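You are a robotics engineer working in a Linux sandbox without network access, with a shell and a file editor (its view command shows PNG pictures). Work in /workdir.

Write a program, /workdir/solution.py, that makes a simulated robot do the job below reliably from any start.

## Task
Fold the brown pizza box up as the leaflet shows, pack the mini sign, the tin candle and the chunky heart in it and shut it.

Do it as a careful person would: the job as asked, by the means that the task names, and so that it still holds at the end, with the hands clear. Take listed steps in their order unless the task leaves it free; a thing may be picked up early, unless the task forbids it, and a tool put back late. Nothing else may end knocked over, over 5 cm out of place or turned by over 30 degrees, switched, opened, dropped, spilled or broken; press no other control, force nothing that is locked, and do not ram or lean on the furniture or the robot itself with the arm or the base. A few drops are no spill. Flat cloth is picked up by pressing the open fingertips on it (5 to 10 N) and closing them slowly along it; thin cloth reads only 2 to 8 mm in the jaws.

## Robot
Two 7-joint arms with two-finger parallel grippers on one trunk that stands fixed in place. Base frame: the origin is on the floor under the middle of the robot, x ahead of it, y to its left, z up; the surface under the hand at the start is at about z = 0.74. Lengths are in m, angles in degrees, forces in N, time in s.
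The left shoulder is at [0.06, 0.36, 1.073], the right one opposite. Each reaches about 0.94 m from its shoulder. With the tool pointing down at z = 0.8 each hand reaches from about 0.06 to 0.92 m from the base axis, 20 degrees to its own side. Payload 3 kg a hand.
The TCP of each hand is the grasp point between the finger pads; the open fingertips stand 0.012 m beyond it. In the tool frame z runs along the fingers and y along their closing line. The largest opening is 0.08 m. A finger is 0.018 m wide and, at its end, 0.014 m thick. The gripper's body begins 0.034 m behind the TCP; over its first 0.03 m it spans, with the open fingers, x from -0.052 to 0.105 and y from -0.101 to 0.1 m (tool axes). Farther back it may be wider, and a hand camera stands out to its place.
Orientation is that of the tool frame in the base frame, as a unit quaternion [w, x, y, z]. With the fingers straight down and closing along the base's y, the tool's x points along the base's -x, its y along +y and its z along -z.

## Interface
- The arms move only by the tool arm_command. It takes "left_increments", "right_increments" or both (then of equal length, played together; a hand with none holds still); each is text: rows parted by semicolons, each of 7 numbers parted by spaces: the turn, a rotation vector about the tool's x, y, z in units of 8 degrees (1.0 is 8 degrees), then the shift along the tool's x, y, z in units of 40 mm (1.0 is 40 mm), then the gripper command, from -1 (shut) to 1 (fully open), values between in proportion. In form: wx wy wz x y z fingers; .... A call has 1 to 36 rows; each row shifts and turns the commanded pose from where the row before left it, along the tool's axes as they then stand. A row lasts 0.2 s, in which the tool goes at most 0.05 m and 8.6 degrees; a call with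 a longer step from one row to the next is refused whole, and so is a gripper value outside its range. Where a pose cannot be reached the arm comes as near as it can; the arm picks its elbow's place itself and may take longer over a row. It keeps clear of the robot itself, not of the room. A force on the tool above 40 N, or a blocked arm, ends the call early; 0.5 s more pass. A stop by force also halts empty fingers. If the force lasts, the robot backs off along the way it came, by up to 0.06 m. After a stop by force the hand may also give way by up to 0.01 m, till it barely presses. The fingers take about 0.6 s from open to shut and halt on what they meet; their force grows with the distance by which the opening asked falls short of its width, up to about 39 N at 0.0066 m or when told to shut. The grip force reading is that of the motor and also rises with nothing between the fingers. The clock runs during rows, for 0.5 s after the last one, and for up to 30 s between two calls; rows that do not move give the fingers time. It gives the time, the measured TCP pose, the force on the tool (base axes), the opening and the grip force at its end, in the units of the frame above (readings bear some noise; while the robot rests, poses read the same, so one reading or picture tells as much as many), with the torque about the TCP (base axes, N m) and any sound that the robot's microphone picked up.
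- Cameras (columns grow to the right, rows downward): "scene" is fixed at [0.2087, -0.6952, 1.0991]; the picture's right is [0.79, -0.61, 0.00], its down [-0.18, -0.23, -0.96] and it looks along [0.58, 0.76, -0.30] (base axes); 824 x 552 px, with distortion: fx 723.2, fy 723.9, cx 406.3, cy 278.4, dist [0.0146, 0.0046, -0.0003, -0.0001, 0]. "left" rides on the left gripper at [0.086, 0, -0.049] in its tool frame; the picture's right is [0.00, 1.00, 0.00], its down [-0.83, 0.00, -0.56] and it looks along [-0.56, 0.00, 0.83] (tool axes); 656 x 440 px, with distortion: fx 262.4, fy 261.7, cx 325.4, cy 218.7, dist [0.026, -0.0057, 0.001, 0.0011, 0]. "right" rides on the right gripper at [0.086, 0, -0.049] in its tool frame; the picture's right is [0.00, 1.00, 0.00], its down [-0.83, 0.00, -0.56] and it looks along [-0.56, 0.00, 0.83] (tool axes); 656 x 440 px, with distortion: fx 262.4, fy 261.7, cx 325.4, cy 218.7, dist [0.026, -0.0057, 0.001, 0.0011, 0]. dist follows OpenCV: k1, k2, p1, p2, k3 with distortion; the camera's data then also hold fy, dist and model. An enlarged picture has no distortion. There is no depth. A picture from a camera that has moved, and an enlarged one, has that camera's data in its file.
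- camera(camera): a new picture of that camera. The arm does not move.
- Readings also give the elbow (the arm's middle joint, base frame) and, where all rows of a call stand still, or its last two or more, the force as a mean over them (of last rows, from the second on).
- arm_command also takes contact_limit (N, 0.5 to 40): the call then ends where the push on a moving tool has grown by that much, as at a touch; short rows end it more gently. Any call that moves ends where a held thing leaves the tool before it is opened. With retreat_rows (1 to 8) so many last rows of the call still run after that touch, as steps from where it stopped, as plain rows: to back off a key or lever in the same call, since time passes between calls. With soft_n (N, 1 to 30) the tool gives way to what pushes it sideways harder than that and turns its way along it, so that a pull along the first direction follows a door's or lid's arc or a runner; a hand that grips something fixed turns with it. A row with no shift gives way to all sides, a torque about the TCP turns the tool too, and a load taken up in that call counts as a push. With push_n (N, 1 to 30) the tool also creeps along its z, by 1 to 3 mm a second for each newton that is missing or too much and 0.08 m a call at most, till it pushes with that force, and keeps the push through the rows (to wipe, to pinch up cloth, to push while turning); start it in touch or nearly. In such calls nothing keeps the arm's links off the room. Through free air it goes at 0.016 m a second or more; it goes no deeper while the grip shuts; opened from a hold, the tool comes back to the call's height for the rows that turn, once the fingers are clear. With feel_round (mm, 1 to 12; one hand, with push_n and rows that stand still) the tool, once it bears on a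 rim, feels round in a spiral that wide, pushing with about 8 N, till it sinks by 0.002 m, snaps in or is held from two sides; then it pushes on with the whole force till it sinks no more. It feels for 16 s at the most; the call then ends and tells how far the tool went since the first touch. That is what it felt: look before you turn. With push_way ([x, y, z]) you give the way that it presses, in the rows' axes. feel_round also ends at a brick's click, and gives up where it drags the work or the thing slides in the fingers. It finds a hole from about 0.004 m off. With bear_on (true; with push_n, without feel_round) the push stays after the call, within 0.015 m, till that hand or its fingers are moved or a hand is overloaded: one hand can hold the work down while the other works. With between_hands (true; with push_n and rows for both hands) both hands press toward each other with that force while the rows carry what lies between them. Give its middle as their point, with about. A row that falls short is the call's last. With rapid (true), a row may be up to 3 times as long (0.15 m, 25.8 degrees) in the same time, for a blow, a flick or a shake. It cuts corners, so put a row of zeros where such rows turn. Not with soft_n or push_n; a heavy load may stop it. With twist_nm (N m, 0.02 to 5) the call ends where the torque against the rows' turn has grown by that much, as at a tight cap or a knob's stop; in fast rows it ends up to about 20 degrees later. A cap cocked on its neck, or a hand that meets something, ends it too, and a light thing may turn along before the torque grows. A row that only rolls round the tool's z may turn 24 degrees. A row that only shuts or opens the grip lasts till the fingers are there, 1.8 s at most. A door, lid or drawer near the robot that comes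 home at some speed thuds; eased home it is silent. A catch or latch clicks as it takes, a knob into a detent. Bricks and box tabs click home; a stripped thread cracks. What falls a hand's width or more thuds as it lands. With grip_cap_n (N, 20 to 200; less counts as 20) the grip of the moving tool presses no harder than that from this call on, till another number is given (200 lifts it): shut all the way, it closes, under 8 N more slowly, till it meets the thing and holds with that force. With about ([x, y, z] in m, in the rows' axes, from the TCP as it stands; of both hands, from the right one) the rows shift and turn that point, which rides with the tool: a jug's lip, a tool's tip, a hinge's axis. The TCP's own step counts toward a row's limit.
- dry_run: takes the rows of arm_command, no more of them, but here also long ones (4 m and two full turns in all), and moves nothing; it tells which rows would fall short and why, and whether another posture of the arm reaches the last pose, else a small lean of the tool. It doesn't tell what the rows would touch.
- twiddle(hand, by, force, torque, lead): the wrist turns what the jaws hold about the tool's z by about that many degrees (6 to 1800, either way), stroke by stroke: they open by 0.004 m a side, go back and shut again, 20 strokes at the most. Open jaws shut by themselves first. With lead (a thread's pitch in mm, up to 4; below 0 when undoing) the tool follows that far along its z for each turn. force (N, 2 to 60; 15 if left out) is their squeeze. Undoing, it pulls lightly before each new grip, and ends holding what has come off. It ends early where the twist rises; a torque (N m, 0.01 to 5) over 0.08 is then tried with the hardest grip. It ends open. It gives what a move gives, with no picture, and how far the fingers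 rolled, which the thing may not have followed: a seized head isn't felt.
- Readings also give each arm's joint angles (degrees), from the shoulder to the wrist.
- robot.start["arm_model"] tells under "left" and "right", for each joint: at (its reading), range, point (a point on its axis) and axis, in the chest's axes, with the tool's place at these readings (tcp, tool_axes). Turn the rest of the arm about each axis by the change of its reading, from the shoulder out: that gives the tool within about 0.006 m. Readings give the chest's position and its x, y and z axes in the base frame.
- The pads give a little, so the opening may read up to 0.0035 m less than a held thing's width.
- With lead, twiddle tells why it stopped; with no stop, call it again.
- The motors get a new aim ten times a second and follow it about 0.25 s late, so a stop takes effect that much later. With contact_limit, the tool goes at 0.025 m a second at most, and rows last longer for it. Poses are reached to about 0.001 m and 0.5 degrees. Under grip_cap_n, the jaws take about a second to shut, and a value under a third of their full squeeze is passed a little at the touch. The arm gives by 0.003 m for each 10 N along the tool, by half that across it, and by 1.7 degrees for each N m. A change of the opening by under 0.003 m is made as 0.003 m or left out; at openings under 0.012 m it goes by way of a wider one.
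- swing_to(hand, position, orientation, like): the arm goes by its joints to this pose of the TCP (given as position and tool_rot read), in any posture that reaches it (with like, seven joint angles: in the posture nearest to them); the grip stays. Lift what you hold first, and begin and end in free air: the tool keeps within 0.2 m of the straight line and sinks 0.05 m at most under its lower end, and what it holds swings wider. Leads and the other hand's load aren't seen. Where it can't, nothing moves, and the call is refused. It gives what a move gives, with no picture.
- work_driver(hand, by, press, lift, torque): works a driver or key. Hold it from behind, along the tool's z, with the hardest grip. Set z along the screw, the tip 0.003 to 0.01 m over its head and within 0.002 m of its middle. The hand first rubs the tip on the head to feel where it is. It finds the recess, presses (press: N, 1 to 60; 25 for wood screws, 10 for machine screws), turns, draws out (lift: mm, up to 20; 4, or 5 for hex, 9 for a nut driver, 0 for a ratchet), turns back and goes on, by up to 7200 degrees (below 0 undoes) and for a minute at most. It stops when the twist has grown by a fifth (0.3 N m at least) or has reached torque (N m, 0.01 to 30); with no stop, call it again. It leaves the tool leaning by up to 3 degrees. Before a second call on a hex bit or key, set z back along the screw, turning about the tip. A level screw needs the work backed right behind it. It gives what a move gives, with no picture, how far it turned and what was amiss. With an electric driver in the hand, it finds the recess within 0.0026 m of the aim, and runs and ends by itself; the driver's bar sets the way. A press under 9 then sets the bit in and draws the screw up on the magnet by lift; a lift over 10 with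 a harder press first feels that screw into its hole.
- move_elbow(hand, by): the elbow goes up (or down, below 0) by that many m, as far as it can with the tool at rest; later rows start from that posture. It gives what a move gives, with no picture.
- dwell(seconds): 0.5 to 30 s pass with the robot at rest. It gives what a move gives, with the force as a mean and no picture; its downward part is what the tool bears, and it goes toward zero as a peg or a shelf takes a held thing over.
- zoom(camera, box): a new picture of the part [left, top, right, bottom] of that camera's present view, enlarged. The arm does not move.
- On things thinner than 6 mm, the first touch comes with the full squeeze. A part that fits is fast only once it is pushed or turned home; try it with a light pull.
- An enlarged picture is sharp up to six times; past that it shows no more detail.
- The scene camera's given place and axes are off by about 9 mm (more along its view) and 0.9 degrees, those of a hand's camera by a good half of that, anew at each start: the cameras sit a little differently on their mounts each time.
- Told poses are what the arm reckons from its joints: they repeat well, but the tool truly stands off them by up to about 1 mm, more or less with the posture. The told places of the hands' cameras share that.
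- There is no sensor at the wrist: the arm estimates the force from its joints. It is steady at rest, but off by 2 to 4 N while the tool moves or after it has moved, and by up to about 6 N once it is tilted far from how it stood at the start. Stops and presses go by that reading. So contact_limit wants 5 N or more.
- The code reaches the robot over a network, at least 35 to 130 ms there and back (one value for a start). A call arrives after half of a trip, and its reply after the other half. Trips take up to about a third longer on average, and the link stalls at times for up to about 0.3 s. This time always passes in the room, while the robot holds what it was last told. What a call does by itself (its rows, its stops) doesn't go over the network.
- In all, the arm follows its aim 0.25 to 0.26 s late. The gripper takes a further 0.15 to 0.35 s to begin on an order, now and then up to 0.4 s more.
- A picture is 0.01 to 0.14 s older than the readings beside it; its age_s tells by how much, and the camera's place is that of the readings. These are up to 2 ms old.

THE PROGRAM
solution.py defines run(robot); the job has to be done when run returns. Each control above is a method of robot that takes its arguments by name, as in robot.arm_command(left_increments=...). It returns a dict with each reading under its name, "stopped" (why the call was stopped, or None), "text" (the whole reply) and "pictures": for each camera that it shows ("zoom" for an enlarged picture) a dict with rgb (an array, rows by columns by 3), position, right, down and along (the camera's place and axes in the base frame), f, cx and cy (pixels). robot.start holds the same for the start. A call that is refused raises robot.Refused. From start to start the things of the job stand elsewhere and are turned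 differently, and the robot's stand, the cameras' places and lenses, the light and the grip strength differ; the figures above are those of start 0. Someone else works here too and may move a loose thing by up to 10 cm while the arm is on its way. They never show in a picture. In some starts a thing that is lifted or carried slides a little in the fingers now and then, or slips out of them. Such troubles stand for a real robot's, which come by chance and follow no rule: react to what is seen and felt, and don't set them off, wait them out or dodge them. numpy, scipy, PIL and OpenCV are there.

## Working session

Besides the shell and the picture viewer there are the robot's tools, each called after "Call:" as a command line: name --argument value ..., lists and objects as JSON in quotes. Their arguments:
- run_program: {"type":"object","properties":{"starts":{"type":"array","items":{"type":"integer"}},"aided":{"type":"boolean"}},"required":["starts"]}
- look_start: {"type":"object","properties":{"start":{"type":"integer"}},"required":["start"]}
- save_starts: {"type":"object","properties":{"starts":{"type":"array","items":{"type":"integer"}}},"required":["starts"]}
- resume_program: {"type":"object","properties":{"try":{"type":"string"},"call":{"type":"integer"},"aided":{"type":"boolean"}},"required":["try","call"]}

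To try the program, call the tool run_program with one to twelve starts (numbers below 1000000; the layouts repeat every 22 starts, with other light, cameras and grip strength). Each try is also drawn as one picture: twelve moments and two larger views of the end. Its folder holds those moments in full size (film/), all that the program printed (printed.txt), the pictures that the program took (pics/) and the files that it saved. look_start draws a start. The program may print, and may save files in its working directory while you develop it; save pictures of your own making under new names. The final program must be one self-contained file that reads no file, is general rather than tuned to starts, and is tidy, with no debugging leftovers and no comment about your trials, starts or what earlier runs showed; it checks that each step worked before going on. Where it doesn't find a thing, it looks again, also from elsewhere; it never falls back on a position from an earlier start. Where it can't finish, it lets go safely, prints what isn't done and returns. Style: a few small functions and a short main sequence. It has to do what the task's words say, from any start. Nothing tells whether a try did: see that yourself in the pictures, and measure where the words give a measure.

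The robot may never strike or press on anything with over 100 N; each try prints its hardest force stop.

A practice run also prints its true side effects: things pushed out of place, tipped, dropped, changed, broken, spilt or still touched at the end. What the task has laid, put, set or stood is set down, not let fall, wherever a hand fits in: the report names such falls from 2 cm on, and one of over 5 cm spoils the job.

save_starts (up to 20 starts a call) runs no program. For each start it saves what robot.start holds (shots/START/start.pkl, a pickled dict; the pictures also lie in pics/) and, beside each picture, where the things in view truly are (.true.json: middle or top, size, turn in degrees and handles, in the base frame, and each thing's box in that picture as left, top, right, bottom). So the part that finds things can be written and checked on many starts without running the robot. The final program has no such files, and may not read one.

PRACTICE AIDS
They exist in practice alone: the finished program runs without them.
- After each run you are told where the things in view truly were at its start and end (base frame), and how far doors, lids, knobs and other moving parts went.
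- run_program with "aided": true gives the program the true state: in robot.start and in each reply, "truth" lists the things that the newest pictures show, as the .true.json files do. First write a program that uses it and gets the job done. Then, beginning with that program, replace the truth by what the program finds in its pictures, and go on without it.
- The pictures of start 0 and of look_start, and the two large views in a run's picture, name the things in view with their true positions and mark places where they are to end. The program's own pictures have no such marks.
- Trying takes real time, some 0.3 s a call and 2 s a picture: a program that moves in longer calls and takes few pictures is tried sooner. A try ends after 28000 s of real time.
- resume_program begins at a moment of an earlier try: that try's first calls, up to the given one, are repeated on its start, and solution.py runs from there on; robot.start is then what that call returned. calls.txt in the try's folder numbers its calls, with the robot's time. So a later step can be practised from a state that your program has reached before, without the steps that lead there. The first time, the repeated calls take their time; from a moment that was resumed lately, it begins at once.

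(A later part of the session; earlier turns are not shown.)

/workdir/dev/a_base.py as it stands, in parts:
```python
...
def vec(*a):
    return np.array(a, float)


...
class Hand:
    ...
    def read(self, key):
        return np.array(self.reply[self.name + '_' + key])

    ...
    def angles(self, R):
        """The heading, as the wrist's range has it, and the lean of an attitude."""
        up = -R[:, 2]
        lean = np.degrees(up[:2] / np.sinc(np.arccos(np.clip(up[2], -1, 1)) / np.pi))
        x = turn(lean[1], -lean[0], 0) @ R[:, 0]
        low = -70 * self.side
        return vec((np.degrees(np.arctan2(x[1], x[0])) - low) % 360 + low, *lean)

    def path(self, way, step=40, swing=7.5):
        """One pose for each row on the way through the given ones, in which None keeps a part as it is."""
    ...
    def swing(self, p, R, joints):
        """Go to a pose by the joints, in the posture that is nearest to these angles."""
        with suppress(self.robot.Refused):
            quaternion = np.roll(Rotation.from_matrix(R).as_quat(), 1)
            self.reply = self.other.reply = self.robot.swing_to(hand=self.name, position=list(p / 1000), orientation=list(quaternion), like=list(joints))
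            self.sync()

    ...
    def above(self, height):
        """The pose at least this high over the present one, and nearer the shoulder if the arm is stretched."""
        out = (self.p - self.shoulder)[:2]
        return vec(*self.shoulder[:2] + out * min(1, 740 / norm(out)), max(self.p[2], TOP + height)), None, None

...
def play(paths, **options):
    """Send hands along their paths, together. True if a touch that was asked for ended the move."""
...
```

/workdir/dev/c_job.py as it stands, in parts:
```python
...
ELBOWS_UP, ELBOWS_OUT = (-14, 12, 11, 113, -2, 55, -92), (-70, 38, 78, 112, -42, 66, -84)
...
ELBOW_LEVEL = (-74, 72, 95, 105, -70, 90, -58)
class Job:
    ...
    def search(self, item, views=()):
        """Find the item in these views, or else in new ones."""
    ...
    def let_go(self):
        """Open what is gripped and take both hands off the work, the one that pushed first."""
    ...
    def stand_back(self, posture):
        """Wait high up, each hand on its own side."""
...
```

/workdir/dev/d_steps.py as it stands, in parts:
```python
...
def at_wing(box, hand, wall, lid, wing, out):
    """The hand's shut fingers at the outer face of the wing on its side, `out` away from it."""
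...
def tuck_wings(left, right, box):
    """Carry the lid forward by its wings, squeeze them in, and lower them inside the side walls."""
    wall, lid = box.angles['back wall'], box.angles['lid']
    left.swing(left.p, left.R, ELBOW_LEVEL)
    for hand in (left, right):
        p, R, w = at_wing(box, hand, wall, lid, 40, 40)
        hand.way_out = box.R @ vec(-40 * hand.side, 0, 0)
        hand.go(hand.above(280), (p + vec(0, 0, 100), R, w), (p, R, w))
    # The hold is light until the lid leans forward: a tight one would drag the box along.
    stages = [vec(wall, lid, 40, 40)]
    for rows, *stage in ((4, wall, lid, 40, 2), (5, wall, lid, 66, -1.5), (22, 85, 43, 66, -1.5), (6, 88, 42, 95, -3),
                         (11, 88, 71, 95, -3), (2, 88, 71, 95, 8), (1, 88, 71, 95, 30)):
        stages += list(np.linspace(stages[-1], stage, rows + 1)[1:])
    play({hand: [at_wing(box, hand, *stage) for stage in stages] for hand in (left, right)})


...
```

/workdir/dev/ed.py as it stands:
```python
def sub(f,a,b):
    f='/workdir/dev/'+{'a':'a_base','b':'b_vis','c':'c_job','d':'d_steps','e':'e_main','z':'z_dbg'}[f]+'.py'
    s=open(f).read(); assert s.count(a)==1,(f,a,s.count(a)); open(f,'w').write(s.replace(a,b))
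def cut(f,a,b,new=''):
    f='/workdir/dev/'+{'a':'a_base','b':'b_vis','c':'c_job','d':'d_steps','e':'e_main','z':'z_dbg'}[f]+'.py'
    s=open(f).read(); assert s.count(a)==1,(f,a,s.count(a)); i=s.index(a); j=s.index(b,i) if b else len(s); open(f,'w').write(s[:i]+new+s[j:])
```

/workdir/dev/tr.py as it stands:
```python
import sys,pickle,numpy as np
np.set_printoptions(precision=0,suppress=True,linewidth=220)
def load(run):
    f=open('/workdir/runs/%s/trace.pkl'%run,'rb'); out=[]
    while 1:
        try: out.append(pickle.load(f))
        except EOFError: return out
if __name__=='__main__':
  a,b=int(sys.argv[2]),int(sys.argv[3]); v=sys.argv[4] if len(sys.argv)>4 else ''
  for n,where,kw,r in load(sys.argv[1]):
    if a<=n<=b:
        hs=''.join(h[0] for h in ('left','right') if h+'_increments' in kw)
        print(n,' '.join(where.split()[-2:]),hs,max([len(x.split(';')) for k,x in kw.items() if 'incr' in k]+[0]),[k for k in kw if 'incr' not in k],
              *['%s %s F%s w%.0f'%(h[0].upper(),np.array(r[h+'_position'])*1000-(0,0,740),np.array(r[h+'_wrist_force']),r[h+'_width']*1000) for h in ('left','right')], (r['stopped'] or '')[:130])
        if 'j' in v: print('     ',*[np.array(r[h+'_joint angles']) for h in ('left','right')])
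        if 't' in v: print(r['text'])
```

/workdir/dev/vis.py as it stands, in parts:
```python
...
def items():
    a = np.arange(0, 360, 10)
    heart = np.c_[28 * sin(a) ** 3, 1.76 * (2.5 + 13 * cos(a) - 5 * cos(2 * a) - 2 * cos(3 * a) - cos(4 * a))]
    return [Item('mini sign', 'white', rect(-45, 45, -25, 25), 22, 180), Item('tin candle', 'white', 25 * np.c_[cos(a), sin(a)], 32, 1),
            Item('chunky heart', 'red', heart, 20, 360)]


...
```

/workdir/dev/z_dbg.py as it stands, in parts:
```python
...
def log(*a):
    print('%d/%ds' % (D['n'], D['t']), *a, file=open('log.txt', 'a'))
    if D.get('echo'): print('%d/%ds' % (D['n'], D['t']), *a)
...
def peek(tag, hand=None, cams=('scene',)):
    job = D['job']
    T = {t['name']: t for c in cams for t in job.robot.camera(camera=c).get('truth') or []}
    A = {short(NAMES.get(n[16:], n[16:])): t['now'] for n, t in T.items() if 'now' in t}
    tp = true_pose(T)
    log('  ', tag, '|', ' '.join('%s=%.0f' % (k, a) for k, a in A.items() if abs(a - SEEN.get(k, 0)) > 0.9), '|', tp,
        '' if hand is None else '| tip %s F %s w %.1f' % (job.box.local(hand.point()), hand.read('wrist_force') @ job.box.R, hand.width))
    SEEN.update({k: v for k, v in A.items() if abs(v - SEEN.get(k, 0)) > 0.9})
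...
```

Call:
resume_program --try "136_start18" --call 402 --aided true

```text
start 18: the program ran to its end; ended at 950 s after 38 calls; force stops 2, the hardest at 46 N; side effects: shipper right dust is still touched; shipper left dust is still touched; picture: runs/137_start18/film.png
truly, at the start (base frame, m): brown pizza box middle [0.663, 0.115, 0.741], turned -172.0 degrees; mini sign middle [0.574, -0.286, 0.751], turned -113.0 degrees; brown pizza box inside top [0.663, 0.113, 0.743], turned -172.0 degrees; tin candle middle [0.907, -0.268, 0.756], turned -127.0 degrees; chunky heart middle [0.6, 0.362, 0.75], turned 81.0 degrees; brown pizza box wall top middle [0.644, 0.257, 0.741], turned to -0.0 degrees (shut 90.0, open 0.0); brown pizza box front wall middle [0.647, 0.229, 0.741], turned to -0.0 degrees (shut 90.0, open 0.0); brown pizza box inner wall middle [0.64, 0.283, 0.741], turned to 0.0 degrees (shut 90.0, open 0.0); brown pizza box right front ear middle [0.538, 0.216, 0.741], turned to -0.0 degrees (shut 90.0, open 0.0); brown pizza box left front ear middle [0.757, 0.246, 0.741], turned to -0.0 degrees (shut 90.0, open 0.0); brown pizza box right side middle [0.553, 0.1, 0.741], turned to 0.0 degrees (shut 90.0, open 0.0); brown pizza box left side middle [0.773, 0.13, 0.741], turned to 0.0 degrees (shut 90.0, open 0.0); brown pizza box right lid wing middle [0.594, -0.126, 0.741], turned to 0.0 degrees (shut 90.0, open 0.0); brown pizza box lid flap middle [0.708, -0.214, 0.741], turned to 0.0 degrees (shut 90.0, open 0.0); brown pizza box lid middle [0.694, -0.109, 0.741], turned to 0.0 degrees (shut 90.0, open 0.0); brown pizza box back wall middle [0.679, 0.0, 0.741], turned to -0.0 degrees (shut 90.0, open 0.0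)
truly, at the end (base frame, m): brown pizza box middle [0.556, -0.023, 0.741], turned 120.0 degrees; mini sign middle [0.586, -0.039, 0.754], turned -149.0 degrees; brown pizza box inside top [0.555, -0.024, 0.743], turned 120.0 degrees; tin candle middle [0.556, 0.025, 0.759], turned -66.0 degrees; chunky heart middle [0.501, -0.025, 0.753], turned 32.0 degrees; brown pizza box right lid wing middle [0.496, 0.045, 0.844], turned to 67.5 degrees (shut 90.0, open 0.0); brown pizza box left lid wing middle [0.585, -0.11, 0.844], turned to 67.6 degrees (shut 90.0, open 0.0); brown pizza box right side middle [0.513, 0.052, 0.766], turned to 88.3 degrees (shut 90.0, open 0.0); brown pizza box lid middle [0.528, -0.04, 0.854], turned to 41.9 degrees (shut 90.0, open 0.0); brown pizza box left side middle [0.6, -0.099, 0.766], turned to 88.3 degrees (shut 90.0, open 0.0); brown pizza box lid flap middle [0.59, -0.004, 0.903], turned to 94.6 degrees (shut 90.0, open 0.0); brown pizza box right back ear middle [0.45, -0.015, 0.766], turned to 89.8 degrees (shut 90.0, open 0.0); brown pizza box left back ear middle [0.51, -0.12, 0.766], turned to 89.8 degrees (shut 90.0, open 0.0); brown pizza box left front ear middle [0.662, -0.03, 0.766], turned to 90.0 degrees (shut 90.0, open 0.0); brown pizza box wall top middle [0.633, 0.021, 0.79], turned to 76.6 degrees (shut 90.0, open 0.0); brown pizza box back wall middle [0.477, -0.069, 0.766], turned to 90.3 degrees (shut 90.0, open 0.0)
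truly, parts that move: brown pizza box wall top turns from 90 (shut) to 0 (open) degrees: -0 at the start, -0 to 88.7 on the way, 76.6 at the end; brown pizza box front wall turns from 90 (shut) to 0 (open) degrees: -0 at the start, -0 to 91.6 on the way, 89.5 at the end; brown pizza box inner wall turns from 90 (shut) to 0 (open) degrees: 0 at the start, 0 to 119.7 on the way, 96.9 at the end; brown pizza box right front ear turns from 90 (shut) to 0 (open) degrees: -0 at the start, -76 to 98.9 on the way, 89.6 at the end; brown pizza box left front ear turns from 90 (shut) to 0 (open) degrees: -0 at the start, -76.8 to 100.3 on the way, 90 at the end; brown pizza box right side turns from 90 (shut) to 0 (open) degrees: 0 at the start, 0 to 160.3 on the way, 88.3 at the end; brown pizza box left side turns from 90 (shut) to 0 (open) degrees: 0 at the start, 0 to 160.5 on the way, 88.3 at the end; brown pizza box right lid wing turns from 90 (shut) to 0 (open) degrees: 0 at the start, 0 to 70 on the way, 67.5 at the end
405/922s {'far side': 89, 'far front ear': 90, 'far back ear': np.float64(85.56591444230106), 'near side': 89, 'near front ear': 90, 'near back ear': np.float64(91.88878755535615), 'wall top': 90, 'front wall': 89.3, 'inner wall': 89.3, 'far wing': np.float64(53.73737586742756), 'near wing': np.float64(37.905815556175675), 'flap': np.float64(92.79063255198156), 'back wall': np.float64(35.69956898188831), 'lid': np.float64(18.590659909810565)}
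411/933s    start | nw=43 fw=53 flap=95 lid=16 nbe=87 fbe=86 bw=38 ns=89 fs=89 nfe=90 ffe=90 wt=82 iw=97 | [531.7 -32.7 -59.7] | tip [-151.4 -206.2  138.2] F [-0.8 -0.7 -0.3] w 0.0
415/935s    [np.float64(35.69956898188831), np.float64(18.590659909810565), 40, 2] |  | [531.7 -32.7 -59.7] | tip [-113.  -206.1  137.7] F [-1.  -0.2  0.6] w 0.0
419/937s    [np.float64(35.69956898188831), np.float64(18.590659909810565), 66, -1.5] | nw=50 fw=54 bw=41 | [533.1 -33.9 -58.8] | tip [-100.  -199.2  142.9] F [-2.4 -0.2 -0.6] w 0.0
423/939s    [52, 25, 66, -1.5] | nw=44 lid=23 bw=58 | [533.2 -34.  -58.4] | tip [-100.2 -137.8  166.4] F [-1.6 -0.4 -0.6] w 0.0
427/941s    [68, 34, 66, -1.5] | nw=43 lid=30 fbe=88 nbe=88 bw=76 | [534.7 -34.2 -58.3] | tip [-100.7  -67.8  162.7] F [-1.2 -0.  -0.2] w 0.0
431/944s    [85, 43, 66, -1.5] | lid=42 fbe=90 nbe=90 bw=90 | [536.6 -33.2 -58.9] | tip [-101.    -3.2  130.6] F [-0.7 -1.8  0.1] w 0.0
435/946s    [86.5, 42.5, 80, -2] | fw=64 nw=62 | [539.2 -31.3 -58.4] | tip [-96.4   2.  127.6] F [-5.5 -0.4 -2.1] w 0.0
439/947s    [88, 42, 95, -3] | fw=68 nw=70 ns=90 | [542.  -30.1 -58.6] | tip [-92.1   6.  126.9] F [-17.3  -1.7   1.2] w 0.0
440/949s   STOP stopped in row 5 (left hand): the force on the tool passed its limit at 46 N (the readings are from after the stop); the commanded pose is now the mea 
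Not done stopped in row 5 (left hand): the force on the tool passed its limit at 46 N (the readings are from after the stop); the commanded pose is now the measured one
```

```bash
cd /workdir && cat > dev/tk.txt <<'E'
def go(job):
    left, right, box = job.left, job.right, job.box
    job.stand_back(ELBOWS_OUT)
    wall, lid = box.angles['back wall'], box.angles['lid']
    left.swing(left.p, left.R, ELBOW_LEVEL)
    for hand in (left, right):
        p, R, w = at_wing(box, hand, wall, lid, 40, 40)
        hand.way_out = box.R @ vec(-40 * hand.side, 0, 0)
        hand.go(hand.above(280), (p + vec(0, 0, 100), R, w), (p, R, w))
    last = vec(wall, lid, 40, 40)
    peek('start', left, ('scene', 'left', 'right'))
    for rows, *stage in ((4, wall, lid, 40, 2), (5, wall, lid, 66, -1.5), *PLAN):
        stages = list(np.linspace(last, stage, rows + 1)[1:]); last = vec(*stage)
        play({hand: [at_wing(box, hand, *stage) for stage in stages] for hand in (left, right)})
        peek(str(vec(*stage)), left, ('scene', 'left', 'right'))
    job.let_go()
    peek('end', left, ('scene', 'left', 'right'))
E
(cat dev/tk.txt; echo "PLAN = ((20, 78, 33, 66, -1.5), (3, 81, 34, 80, -2), (3, 85, 36, 95, -3), (4, 88, 46, 95, -3), (9, 88, 71, 95, -3), (2, 88, 71, 95, 8), (1, 88, 71, 95, 30))") | sh dev/build res 136_start18 402
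```

```text
(no output)
```

Call:
resume_program --try "136_start18" --call 402 --aided true

```text
start 18: the program ran to its end; ended at 958 s after 52 calls; force stops 0; side effects: none; picture: runs/138_start18/film.png
truly, at the start (base frame, m): brown pizza box middle [0.663, 0.115, 0.741], turned -172.0 degrees; mini sign middle [0.574, -0.286, 0.751], turned -113.0 degrees; brown pizza box inside top [0.663, 0.113, 0.743], turned -172.0 degrees; tin candle middle [0.907, -0.268, 0.756], turned -127.0 degrees; chunky heart middle [0.6, 0.362, 0.75], turned 81.0 degrees; brown pizza box wall top middle [0.644, 0.257, 0.741], turned to -0.0 degrees (shut 90.0, open 0.0); brown pizza box front wall middle [0.647, 0.229, 0.741], turned to -0.0 degrees (shut 90.0, open 0.0); brown pizza box inner wall middle [0.64, 0.283, 0.741], turned to 0.0 degrees (shut 90.0, open 0.0); brown pizza box right front ear middle [0.538, 0.216, 0.741], turned to -0.0 degrees (shut 90.0, open 0.0); brown pizza box left front ear middle [0.757, 0.246, 0.741], turned to -0.0 degrees (shut 90.0, open 0.0); brown pizza box right side middle [0.553, 0.1, 0.741], turned to 0.0 degrees (shut 90.0, open 0.0); brown pizza box left side middle [0.773, 0.13, 0.741], turned to 0.0 degrees (shut 90.0, open 0.0); brown pizza box right lid wing middle [0.594, -0.126, 0.741], turned to 0.0 degrees (shut 90.0, open 0.0); brown pizza box lid flap middle [0.708, -0.214, 0.741], turned to 0.0 degrees (shut 90.0, open 0.0); brown pizza box lid middle [0.694, -0.109, 0.741], turned to 0.0 degrees (shut 90.0, open 0.0); brown pizza box back wall middle [0.679, 0.0, 0.741], turned to -0.0 degrees (shut 90.0, open 0.0)
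truly, at the end (base frame, m): brown pizza box middle [0.533, -0.033, 0.741], turned 122.0 degrees; mini sign middle [0.564, -0.047, 0.754], turned -148.0 degrees; brown pizza box left lid wing middle [0.577, -0.103, 0.797], turned to 87.2 degrees (shut 90.0, open 0.0); brown pizza box right lid wing middle [0.49, 0.038, 0.797], turned to 87.2 degrees (shut 90.0, open 0.0); brown pizza box left side middle [0.579, -0.107, 0.766], turned to 89.0 degrees (shut 90.0, open 0.0); brown pizza box right side middle [0.488, 0.041, 0.766], turned to 89.0 degrees (shut 90.0, open 0.0); brown pizza box left front ear middle [0.639, -0.036, 0.766], turned to 89.6 degrees (shut 90.0, open 0.0); brown pizza box lid middle [0.526, -0.037, 0.814], turned to 73.3 degrees (shut 90.0, open 0.0); brown pizza box lid flap middle [0.6, 0.009, 0.818], turned to 94.6 degrees (shut 90.0, open 0.0); brown pizza box wall top middle [0.609, 0.014, 0.79], turned to 82.2 degrees (shut 90.0, open 0.0); brown pizza box inner wall middle [0.605, 0.012, 0.767], turned to 96.9 degrees (shut 90.0, open 0.0); brown pizza box front wall middle [0.611, 0.015, 0.766], turned to 89.5 degrees (shut 90.0, open 0.0); brown pizza box back wall middle [0.455, -0.081, 0.766], turned to 90.5 degrees (shut 90.0, open 0.0); box leaflet middle [0.934, 0.096, 0.873], turned -90.0 degrees; tea towel middle [0.608, -0.557, 0.757], its own corners [[0.734, -0.555, 0.742], [0.639, -0.547, 0.741], [0.485, -0.625, 0.741], [0.557, -0.515, 0.755]], 19% lying open
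truly, parts that move: brown pizza box wall top turns from 90 (shut) to 0 (open) degrees: -0 at the start, -0 to 82.2 on the way, 82.2 at the end; brown pizza box front wall turns from 90 (shut) to 0 (open) degrees: -0 at the start, -0 to 89.5 on the way, 89.5 at the end; brown pizza box inner wall turns from 90 (shut) to 0 (open) degrees: 0 at the start, 0 to 96.9 on the way, 96.9 at the end; brown pizza box right front ear turns from 90 (shut) to 0 (open) degrees: -0 at the start, -0 to -0 on the way, -0 at the end; brown pizza box left front ear turns from 90 (shut) to 0 (open) degrees: -0 at the start, -0 to 89.6 on the way, 89.6 at the end; brown pizza box right side turns from 90 (shut) to 0 (open) degrees: 0 at the start, 0 to 89 on the way, 89 at the end; brown pizza box left side turns from 90 (shut) to 0 (open) degrees: 0 at the start, 0 to 89.1 on the way, 89 at the end; brown pizza box right lid wing turns from 90 (shut) to 0 (open) degrees: 0 at the start, 0 to 87.3 on the way, 87.2 at the end
411/933s    start | nw=43 fw=53 flap=95 lid=16 fbe=86 nbe=87 bw=38 fs=89 ns=89 wt=82 | [531.7 -32.7 -59.7] | tip [-152.1 -206.8  143.3] F [-1.3 -0.5 -0.2] w 0.0
415/934s    [35.7 18.6 40.   2. ] | iw=97 | [531.7 -32.7 -59.7] | tip [-113.4 -207.2  142.7] F [0.  1.  0.2] w 0.0
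419/936s    [35.7 18.6 66.  -1.5] | fw=54 nw=47 lid=17 bw=40 | [533.4 -34.  -59. ] | tip [-101.7 -201.   147.6] F [-2.6 -1.5 -1.6] w 0.0
423/941s    [78.  33.  66.  -1.5] | nw=43 lid=31 fbe=89 nbe=89 bw=83 ffe=90 | [534.4 -33.  -59. ] | tip [-101.5  -41.6  159.8] F [-0.3 -0.2 -0.1] w 0.0
427/943s    [81. 34. 80. -2.] | fw=69 nw=58 lid=33 bw=86 | [535.6 -33.  -59. ] | tip [-97.4 -28.2 154. ] F [-4.2 -1.  -0.3] w 0.0
431/945s    [85. 36. 95. -3.] | fw=91 nw=84 lid=36 bw=89 | [535.3 -33.2 -58.8] | tip [-90.3 -13.  144.3] F [-9.6  0.1 -2. ] w 0.0
435/946s    [88. 46. 95. -3.] | nw=86 lid=47 fbe=90 nbe=90 | [536.  -32.  -58.7] | tip [-90.6  10.6 121.2] F [-7.9  1.4 -0.9] w 0.0
439/949s    [88. 71. 95. -3.] | nw=87 lid=73 FW=90 bw=90 | [534.  -33.2 -58.7] | tip [-90.7  32.4  65.7] F [-9.4  2.4 -2. ] w 0.0
443/951s    [88. 71. 95.  8.] | fw=87 | [533.  -32.8 -58.5] | tip [-97.8  31.9  65.3] F [ 1.1  0.9 -0.6] w 0.0
447/952s    [88. 71. 95. 30.] |  | [533.  -32.8 -58.5] | tip [-120.    30.8   65.8] F [ 1.4  1.5 -1.2] w 0.0
454/957s    end |  | [533.  -32.8 -58.5] | tip [-159.8   30.8  120.3] F [-0.  -3.4 -1.7] w 0.0
```

```bash
cd /workdir && python3 - <<'E'
exec(open('/workdir/dev/ed.py').read())
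sub('d', """    # The hold is light until the lid leans forward: a tight one would drag the box along.
    stages = [vec(wall, lid, 40, 40)]
    for rows, *stage in ((4, wall, lid, 40, 2), (5, wall, lid, 66, -1.5), (22, 85, 43, 66, -1.5), (6, 88, 42, 95, -3),
                         (11, 88, 71, 95, -3), (2, 88, 71, 95, 8), (1, 88, 71, 95, 30)):
""", """    # The hold is light until the lid stands upright: a tight one would drag the box along.
    stages = [vec(wall, lid, 40, 40)]
    for rows, *stage in ((4, wall, lid, 40, 2), (5, wall, lid, 66, -1.5), (20, 78, 33, 66, -1.5), (7, 85, 36, 95, -3),
                         (4, 88, 46, 95, -3), (9, 88, 71, 95, -3), (2, 88, 71, 95, 8), (1, 88, 71, 95, 30)):
""")
E
sed -n '1,26p' runs/136_start41/log.txt | cut -c1-200; sed -n '/^378/,$p' runs/136_start41/log.txt | cut -c1-150; python3 dev/tr.py 136_start41 42 48;  python3 dev/tr.py 136_start41 378 384; ls runs/136_start41/pics | head -70 | tr '\n' ' '
```

```text
6/5s   searched mini sign [ 535.9 -373.5   60. ] err [-2.1  1.5 -2. ]
6/5s   searched tin candle [ 872.7 -309.6    0. ] err [-2.3  0.4  0. ]
6/5s   searched chunky heart [712.7 260.4 202.5] err [ 0.7 -0.6  0.5]
6/5s survey [607.7  16.8   6.4] err [-0.3  0.8 -0.4] 
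6/5s  table [ 455. -388.  430.] leaflet [ 839.2 -248. ] [780.8 168. ] [array([ 0.6, -0.3,  0.3,  2.9, -0.7,  5.2,  0.2]), array([-0. , -0.2,  0.8, -6. , -3.5, -0.4,  0. ])]
6/5s   [ 535.9 -373.5   60. ] err [-2.1  1.5 -2. ] [ 872.7 -309.6    0. ] err [-2.3  0.4  0. ] [712.7 260.4 202.5] err [ 0.7 -0.6  0.5]
8/10s   grip mini sign right G h 240 0 0 0 room 227
11/15s   sight mini sign True [ 534.8 -373.3   60. ] err [-3.2  1.7 -2. ]
14/21s   held 49.3
18/31s   lowered 0.1 [ 510. -356.    0.] w 49.3
23/36s   sight mini sign True [ 510.3 -354.4    0. ] err [-0.7  1.6 -1. ]
26/42s   grip chunky heart left G h 202 0 0 0 room 28
29/49s   sight chunky heart True [714.2 261.9 202.5] err [2.2 0.9 0.5]
36/64s   grip chunky heart left G h 202 0 0 0 room 27
39/70s   sight chunky heart True [808.7 246.7 207. ] err [ 2.7 -0.3  2. ]
42/77s   grip chunky heart left G h 207 0 0 0 room 4
45/85s   sight chunky heart True [808.9 247.6 205.5] err [2.9 0.6 0.5]
46/86s   STOP stopped in row 2 (left hand): the force on the tool passed its limit at 40 N (the readings are from after the stop); the commanded pose is now the mea 
54/96s   searched chunky heart [808.4 245.3 205.5] err [ 2.4 -1.7  0.5]
54/96s drag
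65/127s  look [537.9 105.    6.8] err [-0.1  1.1 -0.7] 
65/127s square_up
74/149s  look [548.6 102.9  -0.5] err [-0.2  0.4 -0.7] 
74/149s fold_far_side
85/179s    bite 15 level 1.0 [44.8 49.6  1. ] [14.1  1.8  1.1]
86/181s    arc 8 [87.  38.4 24.7] [12.7  2.7 -0.3]
378/867s   grip chunky heart left G h 206 0 5 0 room 5
381/874s   sight chunky heart True [809.3 247.5 205.5] err [3.3 0.5 0.5]
382/876s   STOP stopped in row 2 (left hand): the force on the tool passed its limit at 40 N (the readings are from after the stop); the commanded pos
390/885s   searched chunky heart [808.4 245.8 204. ] err [ 2.4 -1.2 -1. ]
393/889s  look [531.1 -31.3 -60.2] err [ 0.   0.  -0.7] 
395/894s   grip chunky heart left G h 204 0 5 0 room 4
398/902s   sight chunky heart True [808.6 247.3 207. ] err [2.6 0.3 2. ]
403/911s   grip chunky heart left G h 207 8 0 0 room 5
406/919s   sight chunky heart True [808.8 247.5 205.5] err [2.8 0.5 0.5]
412/929s   grip chunky heart left G h 206 8 0 0 room 4
415/937s   sight chunky heart True [808.3 247.7 205.5] err [2.3 0.7 0.5]
420/949s   grip chunky heart left G h 206 0 -5 0 room 5
423/956s   sight chunky heart True [808.5 247.9 205.5] err [2.5 0.9 0.5]
426/962s   held 49.0
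430/978s   lowered 1.8 [477.4 -32.1  29.8] w 49.0
435/983s   sight chunky heart True [476.2 -33.3  33. ] err [-2.8 -1.3  1. ]
438/988s  look [531.8 -31.2 -60.1] err [ 0.7  0.2 -0.7] 
438/988s tuck_wings
452/1025s  look [535.4 -29.1 -61. ] err [ 0.8  0.2 -0.5] lid=73(72) bw=89() fw=41(87) nw=87(87)
452/1025s press_lid
468/1060s  look [536.  -26.5 -61.4] err [-1.   1.4 -1.4] lid=90(92) bw=92() fw=88(88) nw=88(88)
43 pick:797 _g:1464 l 20 [] L [570. 247. 260.] F[-1.  0. -0.] w71 R [ 660. -370.  272.] F[-1.  1. -0.] w80 
44 sight:770 _g:1464 l 7 [] L [810. 247. 122.] F[-1.  1.  0.] w80 R [ 660. -370.  272.] F[ 1.  0. -0.] w80 
46 pick:805 _g:1464 l 2 [] L [810. 247.  65.] F[-1. -1.  1.] w71 R [ 660. -370.  272.] F[ 0.  1. -0.] w80 stopped in row 2 (left hand): the force on the tool passed its limit at 40 N (the readings are from after the stop); the commanded
47 leave:263 _g:1464 l 4 [] L [809. 247. 129.] F[ 0. -1. -1.] w71 R [ 660. -370.  272.] F[ 1. -0. -0.] w80 
48 leave:263 _g:1464 r 2 [] L [809. 247. 129.] F[ 0. -1. -0.] w71 R [ 660. -370.  272.] F[ 1. -0. -0.] w80 
379 pick:797 _g:1464 l 20 [] L [570. 244. 260.] F[ 0. -1.  0.] w71 R [ 662. -370.  272.] F[-1.  2. -1.] w80 
380 sight:770 _g:1464 l 7 [] L [813. 237. 123.] F[ 0. -1. -1.] w80 R [ 662. -370.  271.] F[ 2.  1. -0.] w80 
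382 pick:805 _g:1464 l 2 [] L [812. 244.  70.] F[ 2. -1. -0.] w71 R [ 662. -369.  272.] F[0. 2. 0.] w80 stopped in row 2 (left hand): the force on the tool passed its limit at 40 N (the readings are from after the stop); the commanded
383 leave:263 _g:1464 l 4 [] L [812. 243. 130.] F[ 0. -1. -1.] w71 R [ 662. -369.  271.] F[ 0.  2. -1.] w80 
384 leave:263 _g:1464 r 2 [] L [812. 243. 130.] F[ 0. -1. -1.] w71 R [ 662. -369.  271.] F[ 0.  2. -1.] w80 
000_left.json 000_left.png 000_right.json 000_right.png 000_scene.json 000_scene.png 002_left.json 002_left.png 003_right.json 003_right.png 006_left.json 006_left.png 007_right.json 007_right.png 013_right.json 013_right.png 029_right.json 029_right.png 037_left.json 037_left.png 050_left.json 050_left.png 058_left.json 058_left.png 064_left.json 064_left.png 065_right.json 065_right.png 068_left.json 068_left.png 069_right.json 069_right.png 083_left.json 083_left.png 084_right.json 084_right.png 094_left.json 094_left.png 095_right.json 095_right.png 124_left.json 124_left.png 125_right.json 125_right.png 142_left.json 142_left.png 143_right.json 143_right.png 161_left.json 161_left.png 162_right.json 162_right.png 193_left.json 193_left.png 194_right.json 194_right.png 211_left.json 211_left.png 212_right.json 212_right.png 239_left.json 239_left.png 240_right.json 240_right.png 256_left.json 256_left.png 257_right.json 257_right.png 281_left.json 281_left.png 
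```

View /workdir/runs/136_start41/film.png

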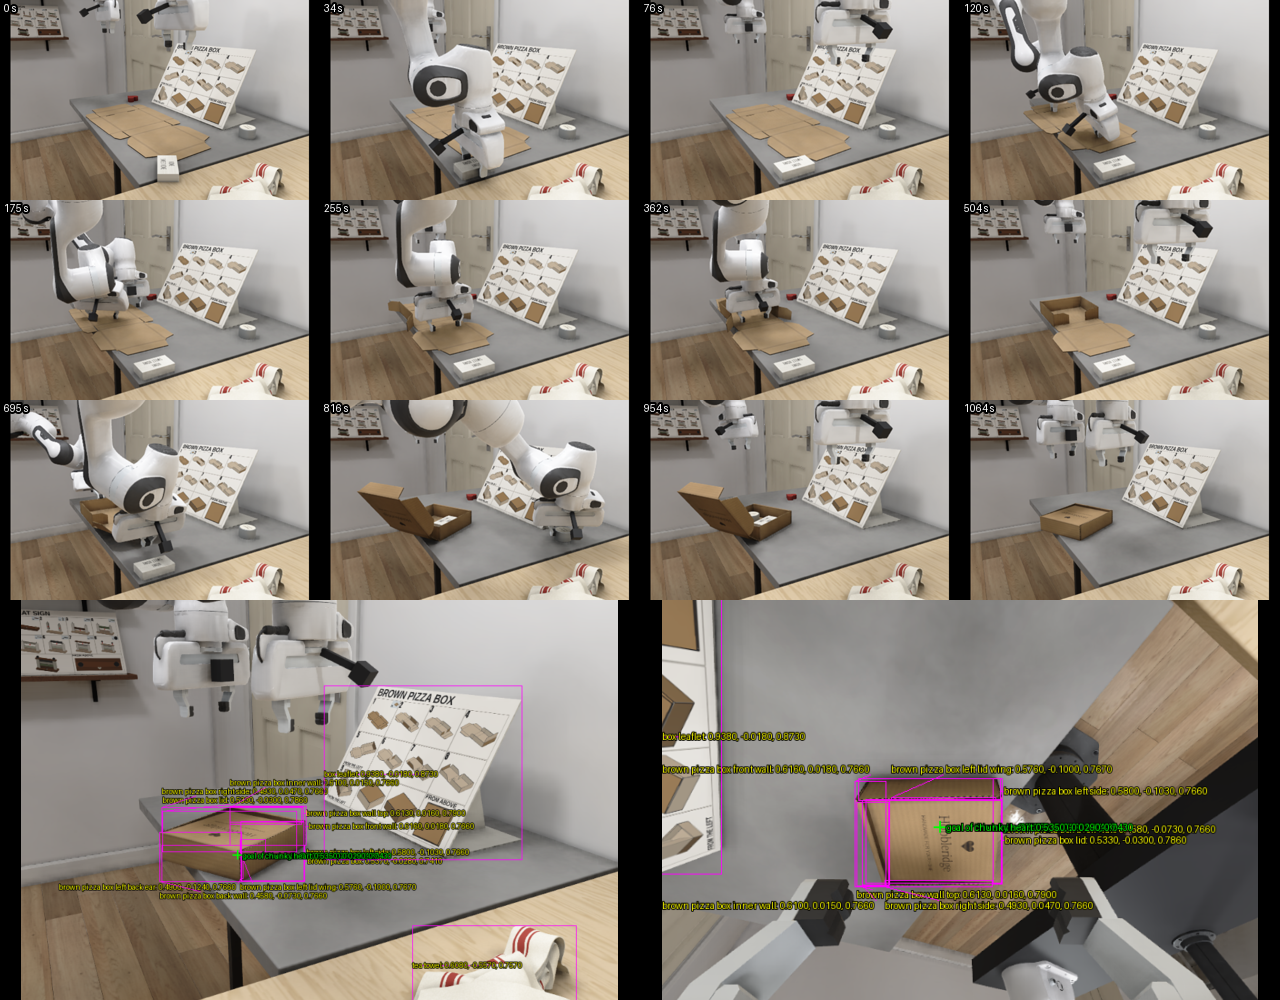

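```bash
cd /workdir && sed -n '7,20p' runs/136_start30/log.txt | cut -c1-200; python3 dev/tr.py 136_start30 38 42 t | cut -c1-400 | head -70; grep -A3 square_up runs/134_start4/log.txt | cut -c1-200; grep -B1 square_up runs/13[46]_start*/log.txt | grep look | cut -c1-120
```

```text
8/10s   grip chunky heart left G h 80 0 0 0 room 129
11/15s   sight chunky heart True [638.7 251.6  79.5] err [-5.3 -1.4  1.5]
14/21s   held 49.6
18/31s   lowered 0.3 [738.  292.   79.5] w 49.6
23/36s   sight chunky heart True [733.5 292.8  79.5] err [-5.5 -2.2  1.5]
23/36s drag
35/71s  look [550.1  99.7   8. ] err [-1.7 -1.2  0.8] 
35/71s square_up
41/90s   STOP stopped in row 13 (left hand): the force on the tool passed its limit at 40 N (the readings are from after the stop); the commanded pose is now the me 
47/99s  look [546.2  94.8   2.1] err [-1.4 -0.6  1.1] 
47/99s drag
58/126s  look [542.7 104.3   1.9] err [-1.9 -0.6  1.1] 
58/126s square_up
69/149s  look [544.9 104.4   1.3] err [-1.4 -0.3  1. ] 
38 stand_back:684 swing:233  0 ['hand', 'position', 'orientation', 'like'] L [660. 430. 272.] F[-1. -2. -0.] w79 R [ 660. -370.  272.] F[-1.  0.  1.] w80 
time: 79.1
left_position: [0.6604, 0.4298, 1.0122]
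left_tool_rot: [0.0, 0.707, 0.707, -0.001]
left_wrist_force: [-1.1, -1.7, -0.5]
left_torque: [0.16, -0.15, -0.02]
left_width: 0.0794
left_finger_force: 0.0
left_joint angles: [-15.4, 13.1, 9.3, 110.6, -2.4, 56.6, -95.0]
left_elbow: [0.209, 0.387, 1.3622]
right_position: [0.6598, -0.3703, 1.0118]
right_tool_rot: [-0.001, 0.708, -0.706, 0.0]
right_wrist_force: [-0.8, 0.2, 0.9]
right_torque: [-0.11, -0.09, 0.13]
right_width: 0.08
right_finger_force: 0.1
right_joint angles: [-11.1, 12.4, 10.7, 111.7, -2.7, 56.2, -89.3]
right_elbow: [0.2072, -0.373, 1.3639]
chest position: [0.0001, -0.0002, 1.0731]
chest axes: [[1.0, 0.0, 0.0], [0.0, 1.0, 0.0002], [0.0, -0.0002, 1.0]]
39 enter:259 _g:1464 l 19 [] L [429. 260.  20.] F[-1. -1.  1.] w0 R [ 660. -370.  272.] F[-1.  1.  2.] w80 
time: 83.5
left_position: [0.4291, 0.2595, 0.7597]
left_tool_rot: [-0.025, -0.07, 0.997, -0.002]
left_wrist_force: [-0.6, -0.8, 0.7]
left_torque: [-0.02, -0.14, -0.1]
left_width: 0.0
left_finger_force: 19.0
left_joint angles: [7.4, 19.5, 5.8, 154.7, -6.0, 8.6, 26.8]
left_elbow: [0.2402, 0.3279, 1.343]
right_position: [0.6598, -0.37, 1.0121]
right_tool_rot: [-0.001, 0.708, -0.706, 0.0]
right_wrist_force: [-1.2, 1.1, 2.5]
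right_torque: [-0.19, -0.22, 0.14]
right_width: 0.08
right_finger_force: 0.2
right_joint angles: [-11.1, 12.4, 10.7, 111.7, -2.6, 56.2, -89.3]
right_elbow: [0.2072, -0.373, 1.3639]
left joints allow a turn about the tool's z of: [280.0, -140.0]
chest position: [-0.0001, -0.0001, 1.0731]
chest axes: [[1.0, 0.0, 0.0002], [0.0, 1.0, 0.0001], [-0.0002, -0.0001, 1.0]]
40 enter:259 _g:1464 r 16 [] L [429. 260.  20.] F[-0. -1. -0.] w0 R [ 720. -119.   21.] F[-1.  2.  3.] w0 
time: 87.2
left_position: [0.4291, 0.26, 0.7599]
left_tool_rot: [-0.024, -0.07, 0.997, -0.002]
left_wrist_force: [-0.4, -1.1, -0.4]
left_torque: [0.0, -0.12, -0.12]
left_width: 0.0
left_finger_force: 19.4
left_joint angles: [7.4, 19.4, 5.7, 154.7, -6.0, 8.6, 26.7]
left_elbow: [0.2399, 0.3278, 1.3438]
right_position: [0.7195, -0.1194, 0.761]
right_tool_rot: [0.026, -0.068, 0.997, 0.003]
right_wrist_force: [-1.2, 1.5, 3.2]
right_torque: [-0.14, -0.07, 0.11]
right_width: 0.0
right_finger_force: 19.7
right_joint angles: [20.0, 50.8, 0.1, 90.1, -1.2, 36.1, 13.2]
right_elbow: [0.3392, -0.258, 1.2091]
right joints allow a turn about the tool's z of: [130.0, -250.0]
chest position: [-0.0, 0.0001, 1.0731]
chest axes: [[1.0, 0.0, 0.0001], [0.0, 1.0, 0.0], [-0.0001, 0.0, 1.0]]
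41 align:1307 square_up:1287 lr 16 [] L [452. 273.  13.] F[-1. -1. -1.] w10 R [ 683. -138.   14.] F[-1.  1.  0.] w0 stopped in row 13 (left hand): the force on the tool passed its limit at 40 N (the readings are from after the stop); the commande
time: 90.3
left_position: [0.4516, 0.2732, 0.7529]
left_tool_rot: [-0.026, -0.01, 1.0, 0.0]
left_wrist_force: [-1.3, -1.2, -1.0]
left_torque: [0.13, -0.1, 0.01]
left_width: 0.0099
left_finger_force: 0.1
35/74s square_up
40/91s   STOP stopped in row 13 (left hand): the force on the tool passed its limit at 40 N (the readings are from after the stop); the commanded pose is now the me 
45/99s  look [594.5  97.2   1.2] err [ 0.2 -0.5  0.3] 
45/99s fold_far_side
runs/134_start1/log.txt-34/70s  look [668.2  85.2 -28.9] err [0.1 1.2 0.3] 
runs/134_start11/log.txt-51/95s  look [553.3  97.1  23.3] err [-0.9  2.  -0.4] 
runs/134_start12/log.txt-51/104s  look [560.6  99.4  18.5] err [-0.4 -0.5  0.1] 
runs/134_start15/log.txt-34/74s  look [586.8 105.8  -8.5] err [-0.6 -0.5 -0. ] 
runs/134_start3/log.txt-51/100s  look [573.9 110.9  -0.6] err [ 0.3  0.  -0.3] 
runs/134_start4/log.txt-35/74s  look [602.   96.5   5.7] err [ 0.1 -0.5  0.4] 
runs/136_start16/log.txt-35/73s  look [548.3 106.    4. ] err [-0.7  0.4 -0.3] 
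runs/136_start17/log.txt-86/155s  look [567.2  93.1  18.9] err [-0.6  1.1  0.2] 
runs/136_start18/log.txt-51/95s  look [559.2 108.8   4.8] err [-0.9  0.9  0.3] 
runs/136_start30/log.txt-35/71s  look [550.1  99.7   8. ] err [-1.7 -1.2  0.8] 
runs/136_start30/log.txt-58/126s  look [542.7 104.3   1.9] err [-1.9 -0.6  1.1] 
runs/136_start41/log.txt-65/127s  look [537.9 105.    6.8] err [-0.1  1.1 -0.7] 
runs/136_start42/log.txt-34/65s  look [664.1 105.5  -3.8] err [ 0.2  0.3 -0.5] 
```

```bash
cd /workdir && python3 - <<'E'
import glob,re,collections,numpy as np
L=collections.defaultdict(list)
for f in glob.glob('runs/12[3-9]_start*/log.txt')+glob.glob('runs/13*_start*/log.txt'):
    mv=''
    for l in open(f):
        r=l.strip().split(' ',1)[1].strip()
        if re.fullmatch(r'\w+',r): mv=r
        m=re.search(r'bite \d+ level (\S+)',l)
        if m: L[mv].append(float(m[1]))
for k,v in L.items(): print(k,len(v),np.percentile(v,[0,10,50,90,100]))
E
python3 dev/tr.py 136_start42 70 78; python3 dev/tr.py 136_start41 160 170;  python3 dev/tr.py 136_start16 71 80; cat > dev/hf.py <<'E'
import sys,glob,collections; sys.path.insert(0,'/workdir/dev')
from tr import *
# force on the holding hand at each call's end, per move
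import re
F=collections.defaultdict(list)
for d in sum([glob.glob('/workdir/runs/%s_start*'%r) for r in sys.argv[1:]],[]):
    run=d.split('/')[-1]; mv={}
    for l in open(d+'/log.txt'):
        a,r=l.strip().split(' ',1)
        if re.fullmatch(r'\w+',r.strip()): mv[int(a.split('/')[0])]=r.strip()
    best=collections.defaultdict(float)
    for n,where,kw,r in load(run):
        k=max([k for k in mv if k<n],default=None)
        if k is not None: best[k]=max(best[k],*[np.linalg.norm(r[h+'_wrist_force']) for h in ('left','right')])
    for k,v in best.items(): F[mv[k]].append(round(v))
for k,v in F.items(): print(k,sorted(v))
E
python3 dev/hf.py 134 136
```

```text
fold_far_side 57 [0.5  0.66 1.   1.2  1.6 ]
crease_front 75 [0.5 0.8 1.  1.4 1.6]
fold_far_wing 65 [0.  0.5 1.  1.3 1.4]
fold_flap 50 [-0.4 -0.   0.4  0.7  1. ]
70 fold:1320 stand_back:681 lr 6 [] L [660. 430. 271.] F[-0.  0. -1.] w80 R [ 659. -370.  274.] F[-0. -1.  1.] w80 
71 stand_back:684 swing:233  0 ['hand', 'position', 'orientation', 'like'] L [660. 430. 271.] F[-0.  0.  0.] w80 R [ 661. -369.  272.] F[ 1. -0.  1.] w80 
72 enter:259 _g:1464 l 13 [] L [665. 159.  18.] F[1. 1. 1.] w80 R [ 660. -369.  272.] F[ 0. -1.  2.] w80 
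73 shift:237 _g:1464 l 18 ['contact_limit'] L [665. 160.  16.] F[-0.  0.  2.] w80 R [ 660. -369.  272.] F[-0. -1.  1.] w80 stopped in row 10 (left hand): the force on the tool changed by as much as was asked; the commanded pose now lies on the row's lin
74 hold:941 _g:1464 l 4 ['bear_on', 'push_n', 'push_way'] L [665. 160.  15.] F[-5.  2. 28.] w80 R [ 660. -369.  272.] F[ 0. -1.  1.] w80 
75 enter:259 _g:1464 r 16 [] L [665. 160.  15.] F[-5.  2. 28.] w80 R [538.  42.  16.] F[-0.  0.  2.] w80 
76 bend:1024 _g:1464 r 2 [] L [666. 160.  15.] F[-0. -1.  3.] w80 R [550.  42.  16.] F[-0. -1.  2.] w80 stopped in row 2 (left hand): the force on the tool passed its limit at 40 N (the readings are from after the stop); the commanded
77 leave:263 _g:1464 r 2 [] L [666. 160.  15.] F[ 0. -1.  3.] w80 R [525.  42.  16.] F[ 2. -1.  1.] w80 
78 leave:263 _g:1464 r 6 [] L [666. 160.  15.] F[-0. -0.  3.] w80 R [524.  41. 130.] F[ 0. -1.  1.] w80 
160 fold:1320 stand_back:681 lr 7 [] L [661. 430. 271.] F[-2. -1. -2.] w80 R [ 661. -370.  272.] F[ 0.  2. -0.] w80 
161 enter:259 _g:1464 r 16 [] L [660. 430. 271.] F[-2.  0. -1.] w80 R [546.  34.  18.] F[0. 1. 1.] w80 
162 shift:237 _g:1464 r 18 ['contact_limit'] L [660. 430. 271.] F[-1. -0. -1.] w80 R [546.  34.  15.] F[0. 1. 1.] w80 stopped in row 10 (right hand): the force on the tool changed by as much as was asked; the commanded pose now lies on the row's li
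163 hold:941 _g:1464 r 4 ['bear_on', 'push_n', 'push_way'] L [660. 430. 271.] F[-1. -0. -1.] w80 R [546.  34.  15.] F[-2. -3. 28.] w80 
164 enter:259 _g:1464 l 18 [] L [540. 318.  19.] F[-0. -1. -1.] w0 R [546.  34.  15.] F[-2. -3. 27.] w80 
165 roll_front:1096 _g:1464 l 24 [] L [542. 255.  61.] F[0. 3. 3.] w44 R [546.  34.  15.] F[-0. -2. 28.] w80 
166 roll_front:1098 _g:1464 l 19 [] L [543. 193.  66.] F[1. 3. 1.] w41 R [546.  34.  15.] F[-0. -0. 27.] w80 
167 roll_front:1100 _g:1464 l 23 [] L [544. 182.  60.] F[-0. -0.  2.] w41 R [546.  34.  15.] F[-1. -0. 29.] w80 
168 roll_front:1101 _g:1464 l 15 ['contact_limit'] L [544. 188.  46.] F[1. 1. 3.] w27 R [547.  34.  15.] F[-1. -2. 29.] w80 stopped in row 11 (left hand): the held thing left the tool; the commanded pose is now the measured one
169 roll_front:1101 _g:1464 l 5 ['contact_limit'] L [544. 186.  41.] F[2. 2. 2.] w29 R [547.  34.  15.] F[-1. -1. 30.] w80 stopped in row 3 (left hand): the force on the tool changed by as much as was asked; the commanded pose now lies on the row's line
170 jaws:240 _g:1464 l 5 [] L [544. 183.  40.] F[1. 0. 0.] w80 R [547.  34.  15.] F[-1. -1. 29.] w80 
71 fold:1320 stand_back:681 lr 7 [] L [658. 430. 274.] F[ 1. -0. -0.] w80 R [ 660. -370.  272.] F[-0.  0.  1.] w80 
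72 stand_back:684 swing:233  0 ['hand', 'position', 'orientation', 'like'] L [658. 430. 274.] F[ 1. -0. -0.] w80 R [ 660. -370.  272.] F[ 1. -1.  0.] w80 
73 enter:259 _g:1464 l 13 [] L [563. 163.  18.] F[-0.  0.  0.] w80 R [ 660. -370.  272.] F[1. 1. 2.] w80 
74 shift:237 _g:1464 l 18 ['contact_limit'] L [563. 163.  15.] F[0. 0. 1.] w80 R [ 660. -370.  272.] F[1. 1. 2.] w80 stopped in row 12 (left hand): the force on the tool changed by as much as was asked; the commanded pose now lies on the row's lin
75 hold:941 _g:1464 l 4 ['bear_on', 'push_n', 'push_way'] L [563. 163.  15.] F[-1.  4. 29.] w80 R [ 660. -370.  272.] F[1. 1. 2.] w80 
76 enter:259 _g:1464 r 17 [] L [563. 163.  15.] F[-0.  4. 28.] w80 R [436.  44.  15.] F[-1.  0.  1.] w80 
77 bend:1024 _g:1464 r 2 [] L [563. 163.  15.] F[-0.  4. 28.] w80 R [449.  43.  15.] F[-6. -2.  3.] w80 
78 bend:1029 _g:1464 r 36 [] L [564. 163.  15.] F[ 1.  3. 28.] w80 R [513.  45.  37.] F[-3. -2. 18.] w44 
79 bend:1030 _g:1464 r 7 [] L [564. 163.  15.] F[ 1.  3. 28.] w80 R [476.  44.  64.] F[ 0. -1.  2.] w52 
80 leave:263 _g:1464 r 2 [] L [564. 163.  15.] F[ 0.  3. 28.] w80 R [451.  44.  64.] F[ 2.  0. -2.] w52 
drag [7, 7, 8, 8, 8, 8, 8, 9, 9, 11, 11, 11, 13]
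square_up [2, 3, 3, 3, 3, 3, 3, 3, 4, 4, 4, 4, 4]
fold_far_side [29, 29, 30, 30, 30, 30, 30, 30, 30, 30, 30, 30]
fold_near_side [28, 28, 29, 29, 29, 29, 29, 29, 29, 29, 29, 30, 30]
fold_front_ears [28, 29, 29, 29, 29, 29, 30, 30, 30, 30, 30, 31]
crease_front [28, 29, 29, 29, 29, 30, 30, 30, 30, 30, 30, 31]
roll_front [30, 30, 31, 31, 31, 31, 31, 32, 33, 33, 33, 33, 34]
fold_back_ears [27, 28, 28, 28, 28, 28, 29, 29, 30, 30, 30, 30]
fold_far_wing [29, 29, 29, 29, 30, 30, 30, 30, 30, 30, 30, 30]
fold_near_wing [28, 28, 28, 29, 29, 29, 29, 29, 29, 30, 30, 30]
fold_flap [27, 29, 29, 29, 29, 30, 30, 30, 30, 30, 30, 30, 30]
lift_lid [11, 11, 12, 12, 12, 12, 13, 13, 13, 13, 13, 15]
raise_back [20, 20, 20, 21, 21, 21, 21, 22, 22, 22, 22, 23]
slide_tray [3, 3, 3, 3, 3, 4, 4, 4, 4, 4, 4, 4, 5, 5]
tuck_wings [5, 6, 6, 6, 6, 7, 7, 7, 8, 8, 8, 9, 9, 10]
press_lid [13, 13, 13, 14, 14, 15, 15, 16, 20, 22]
```

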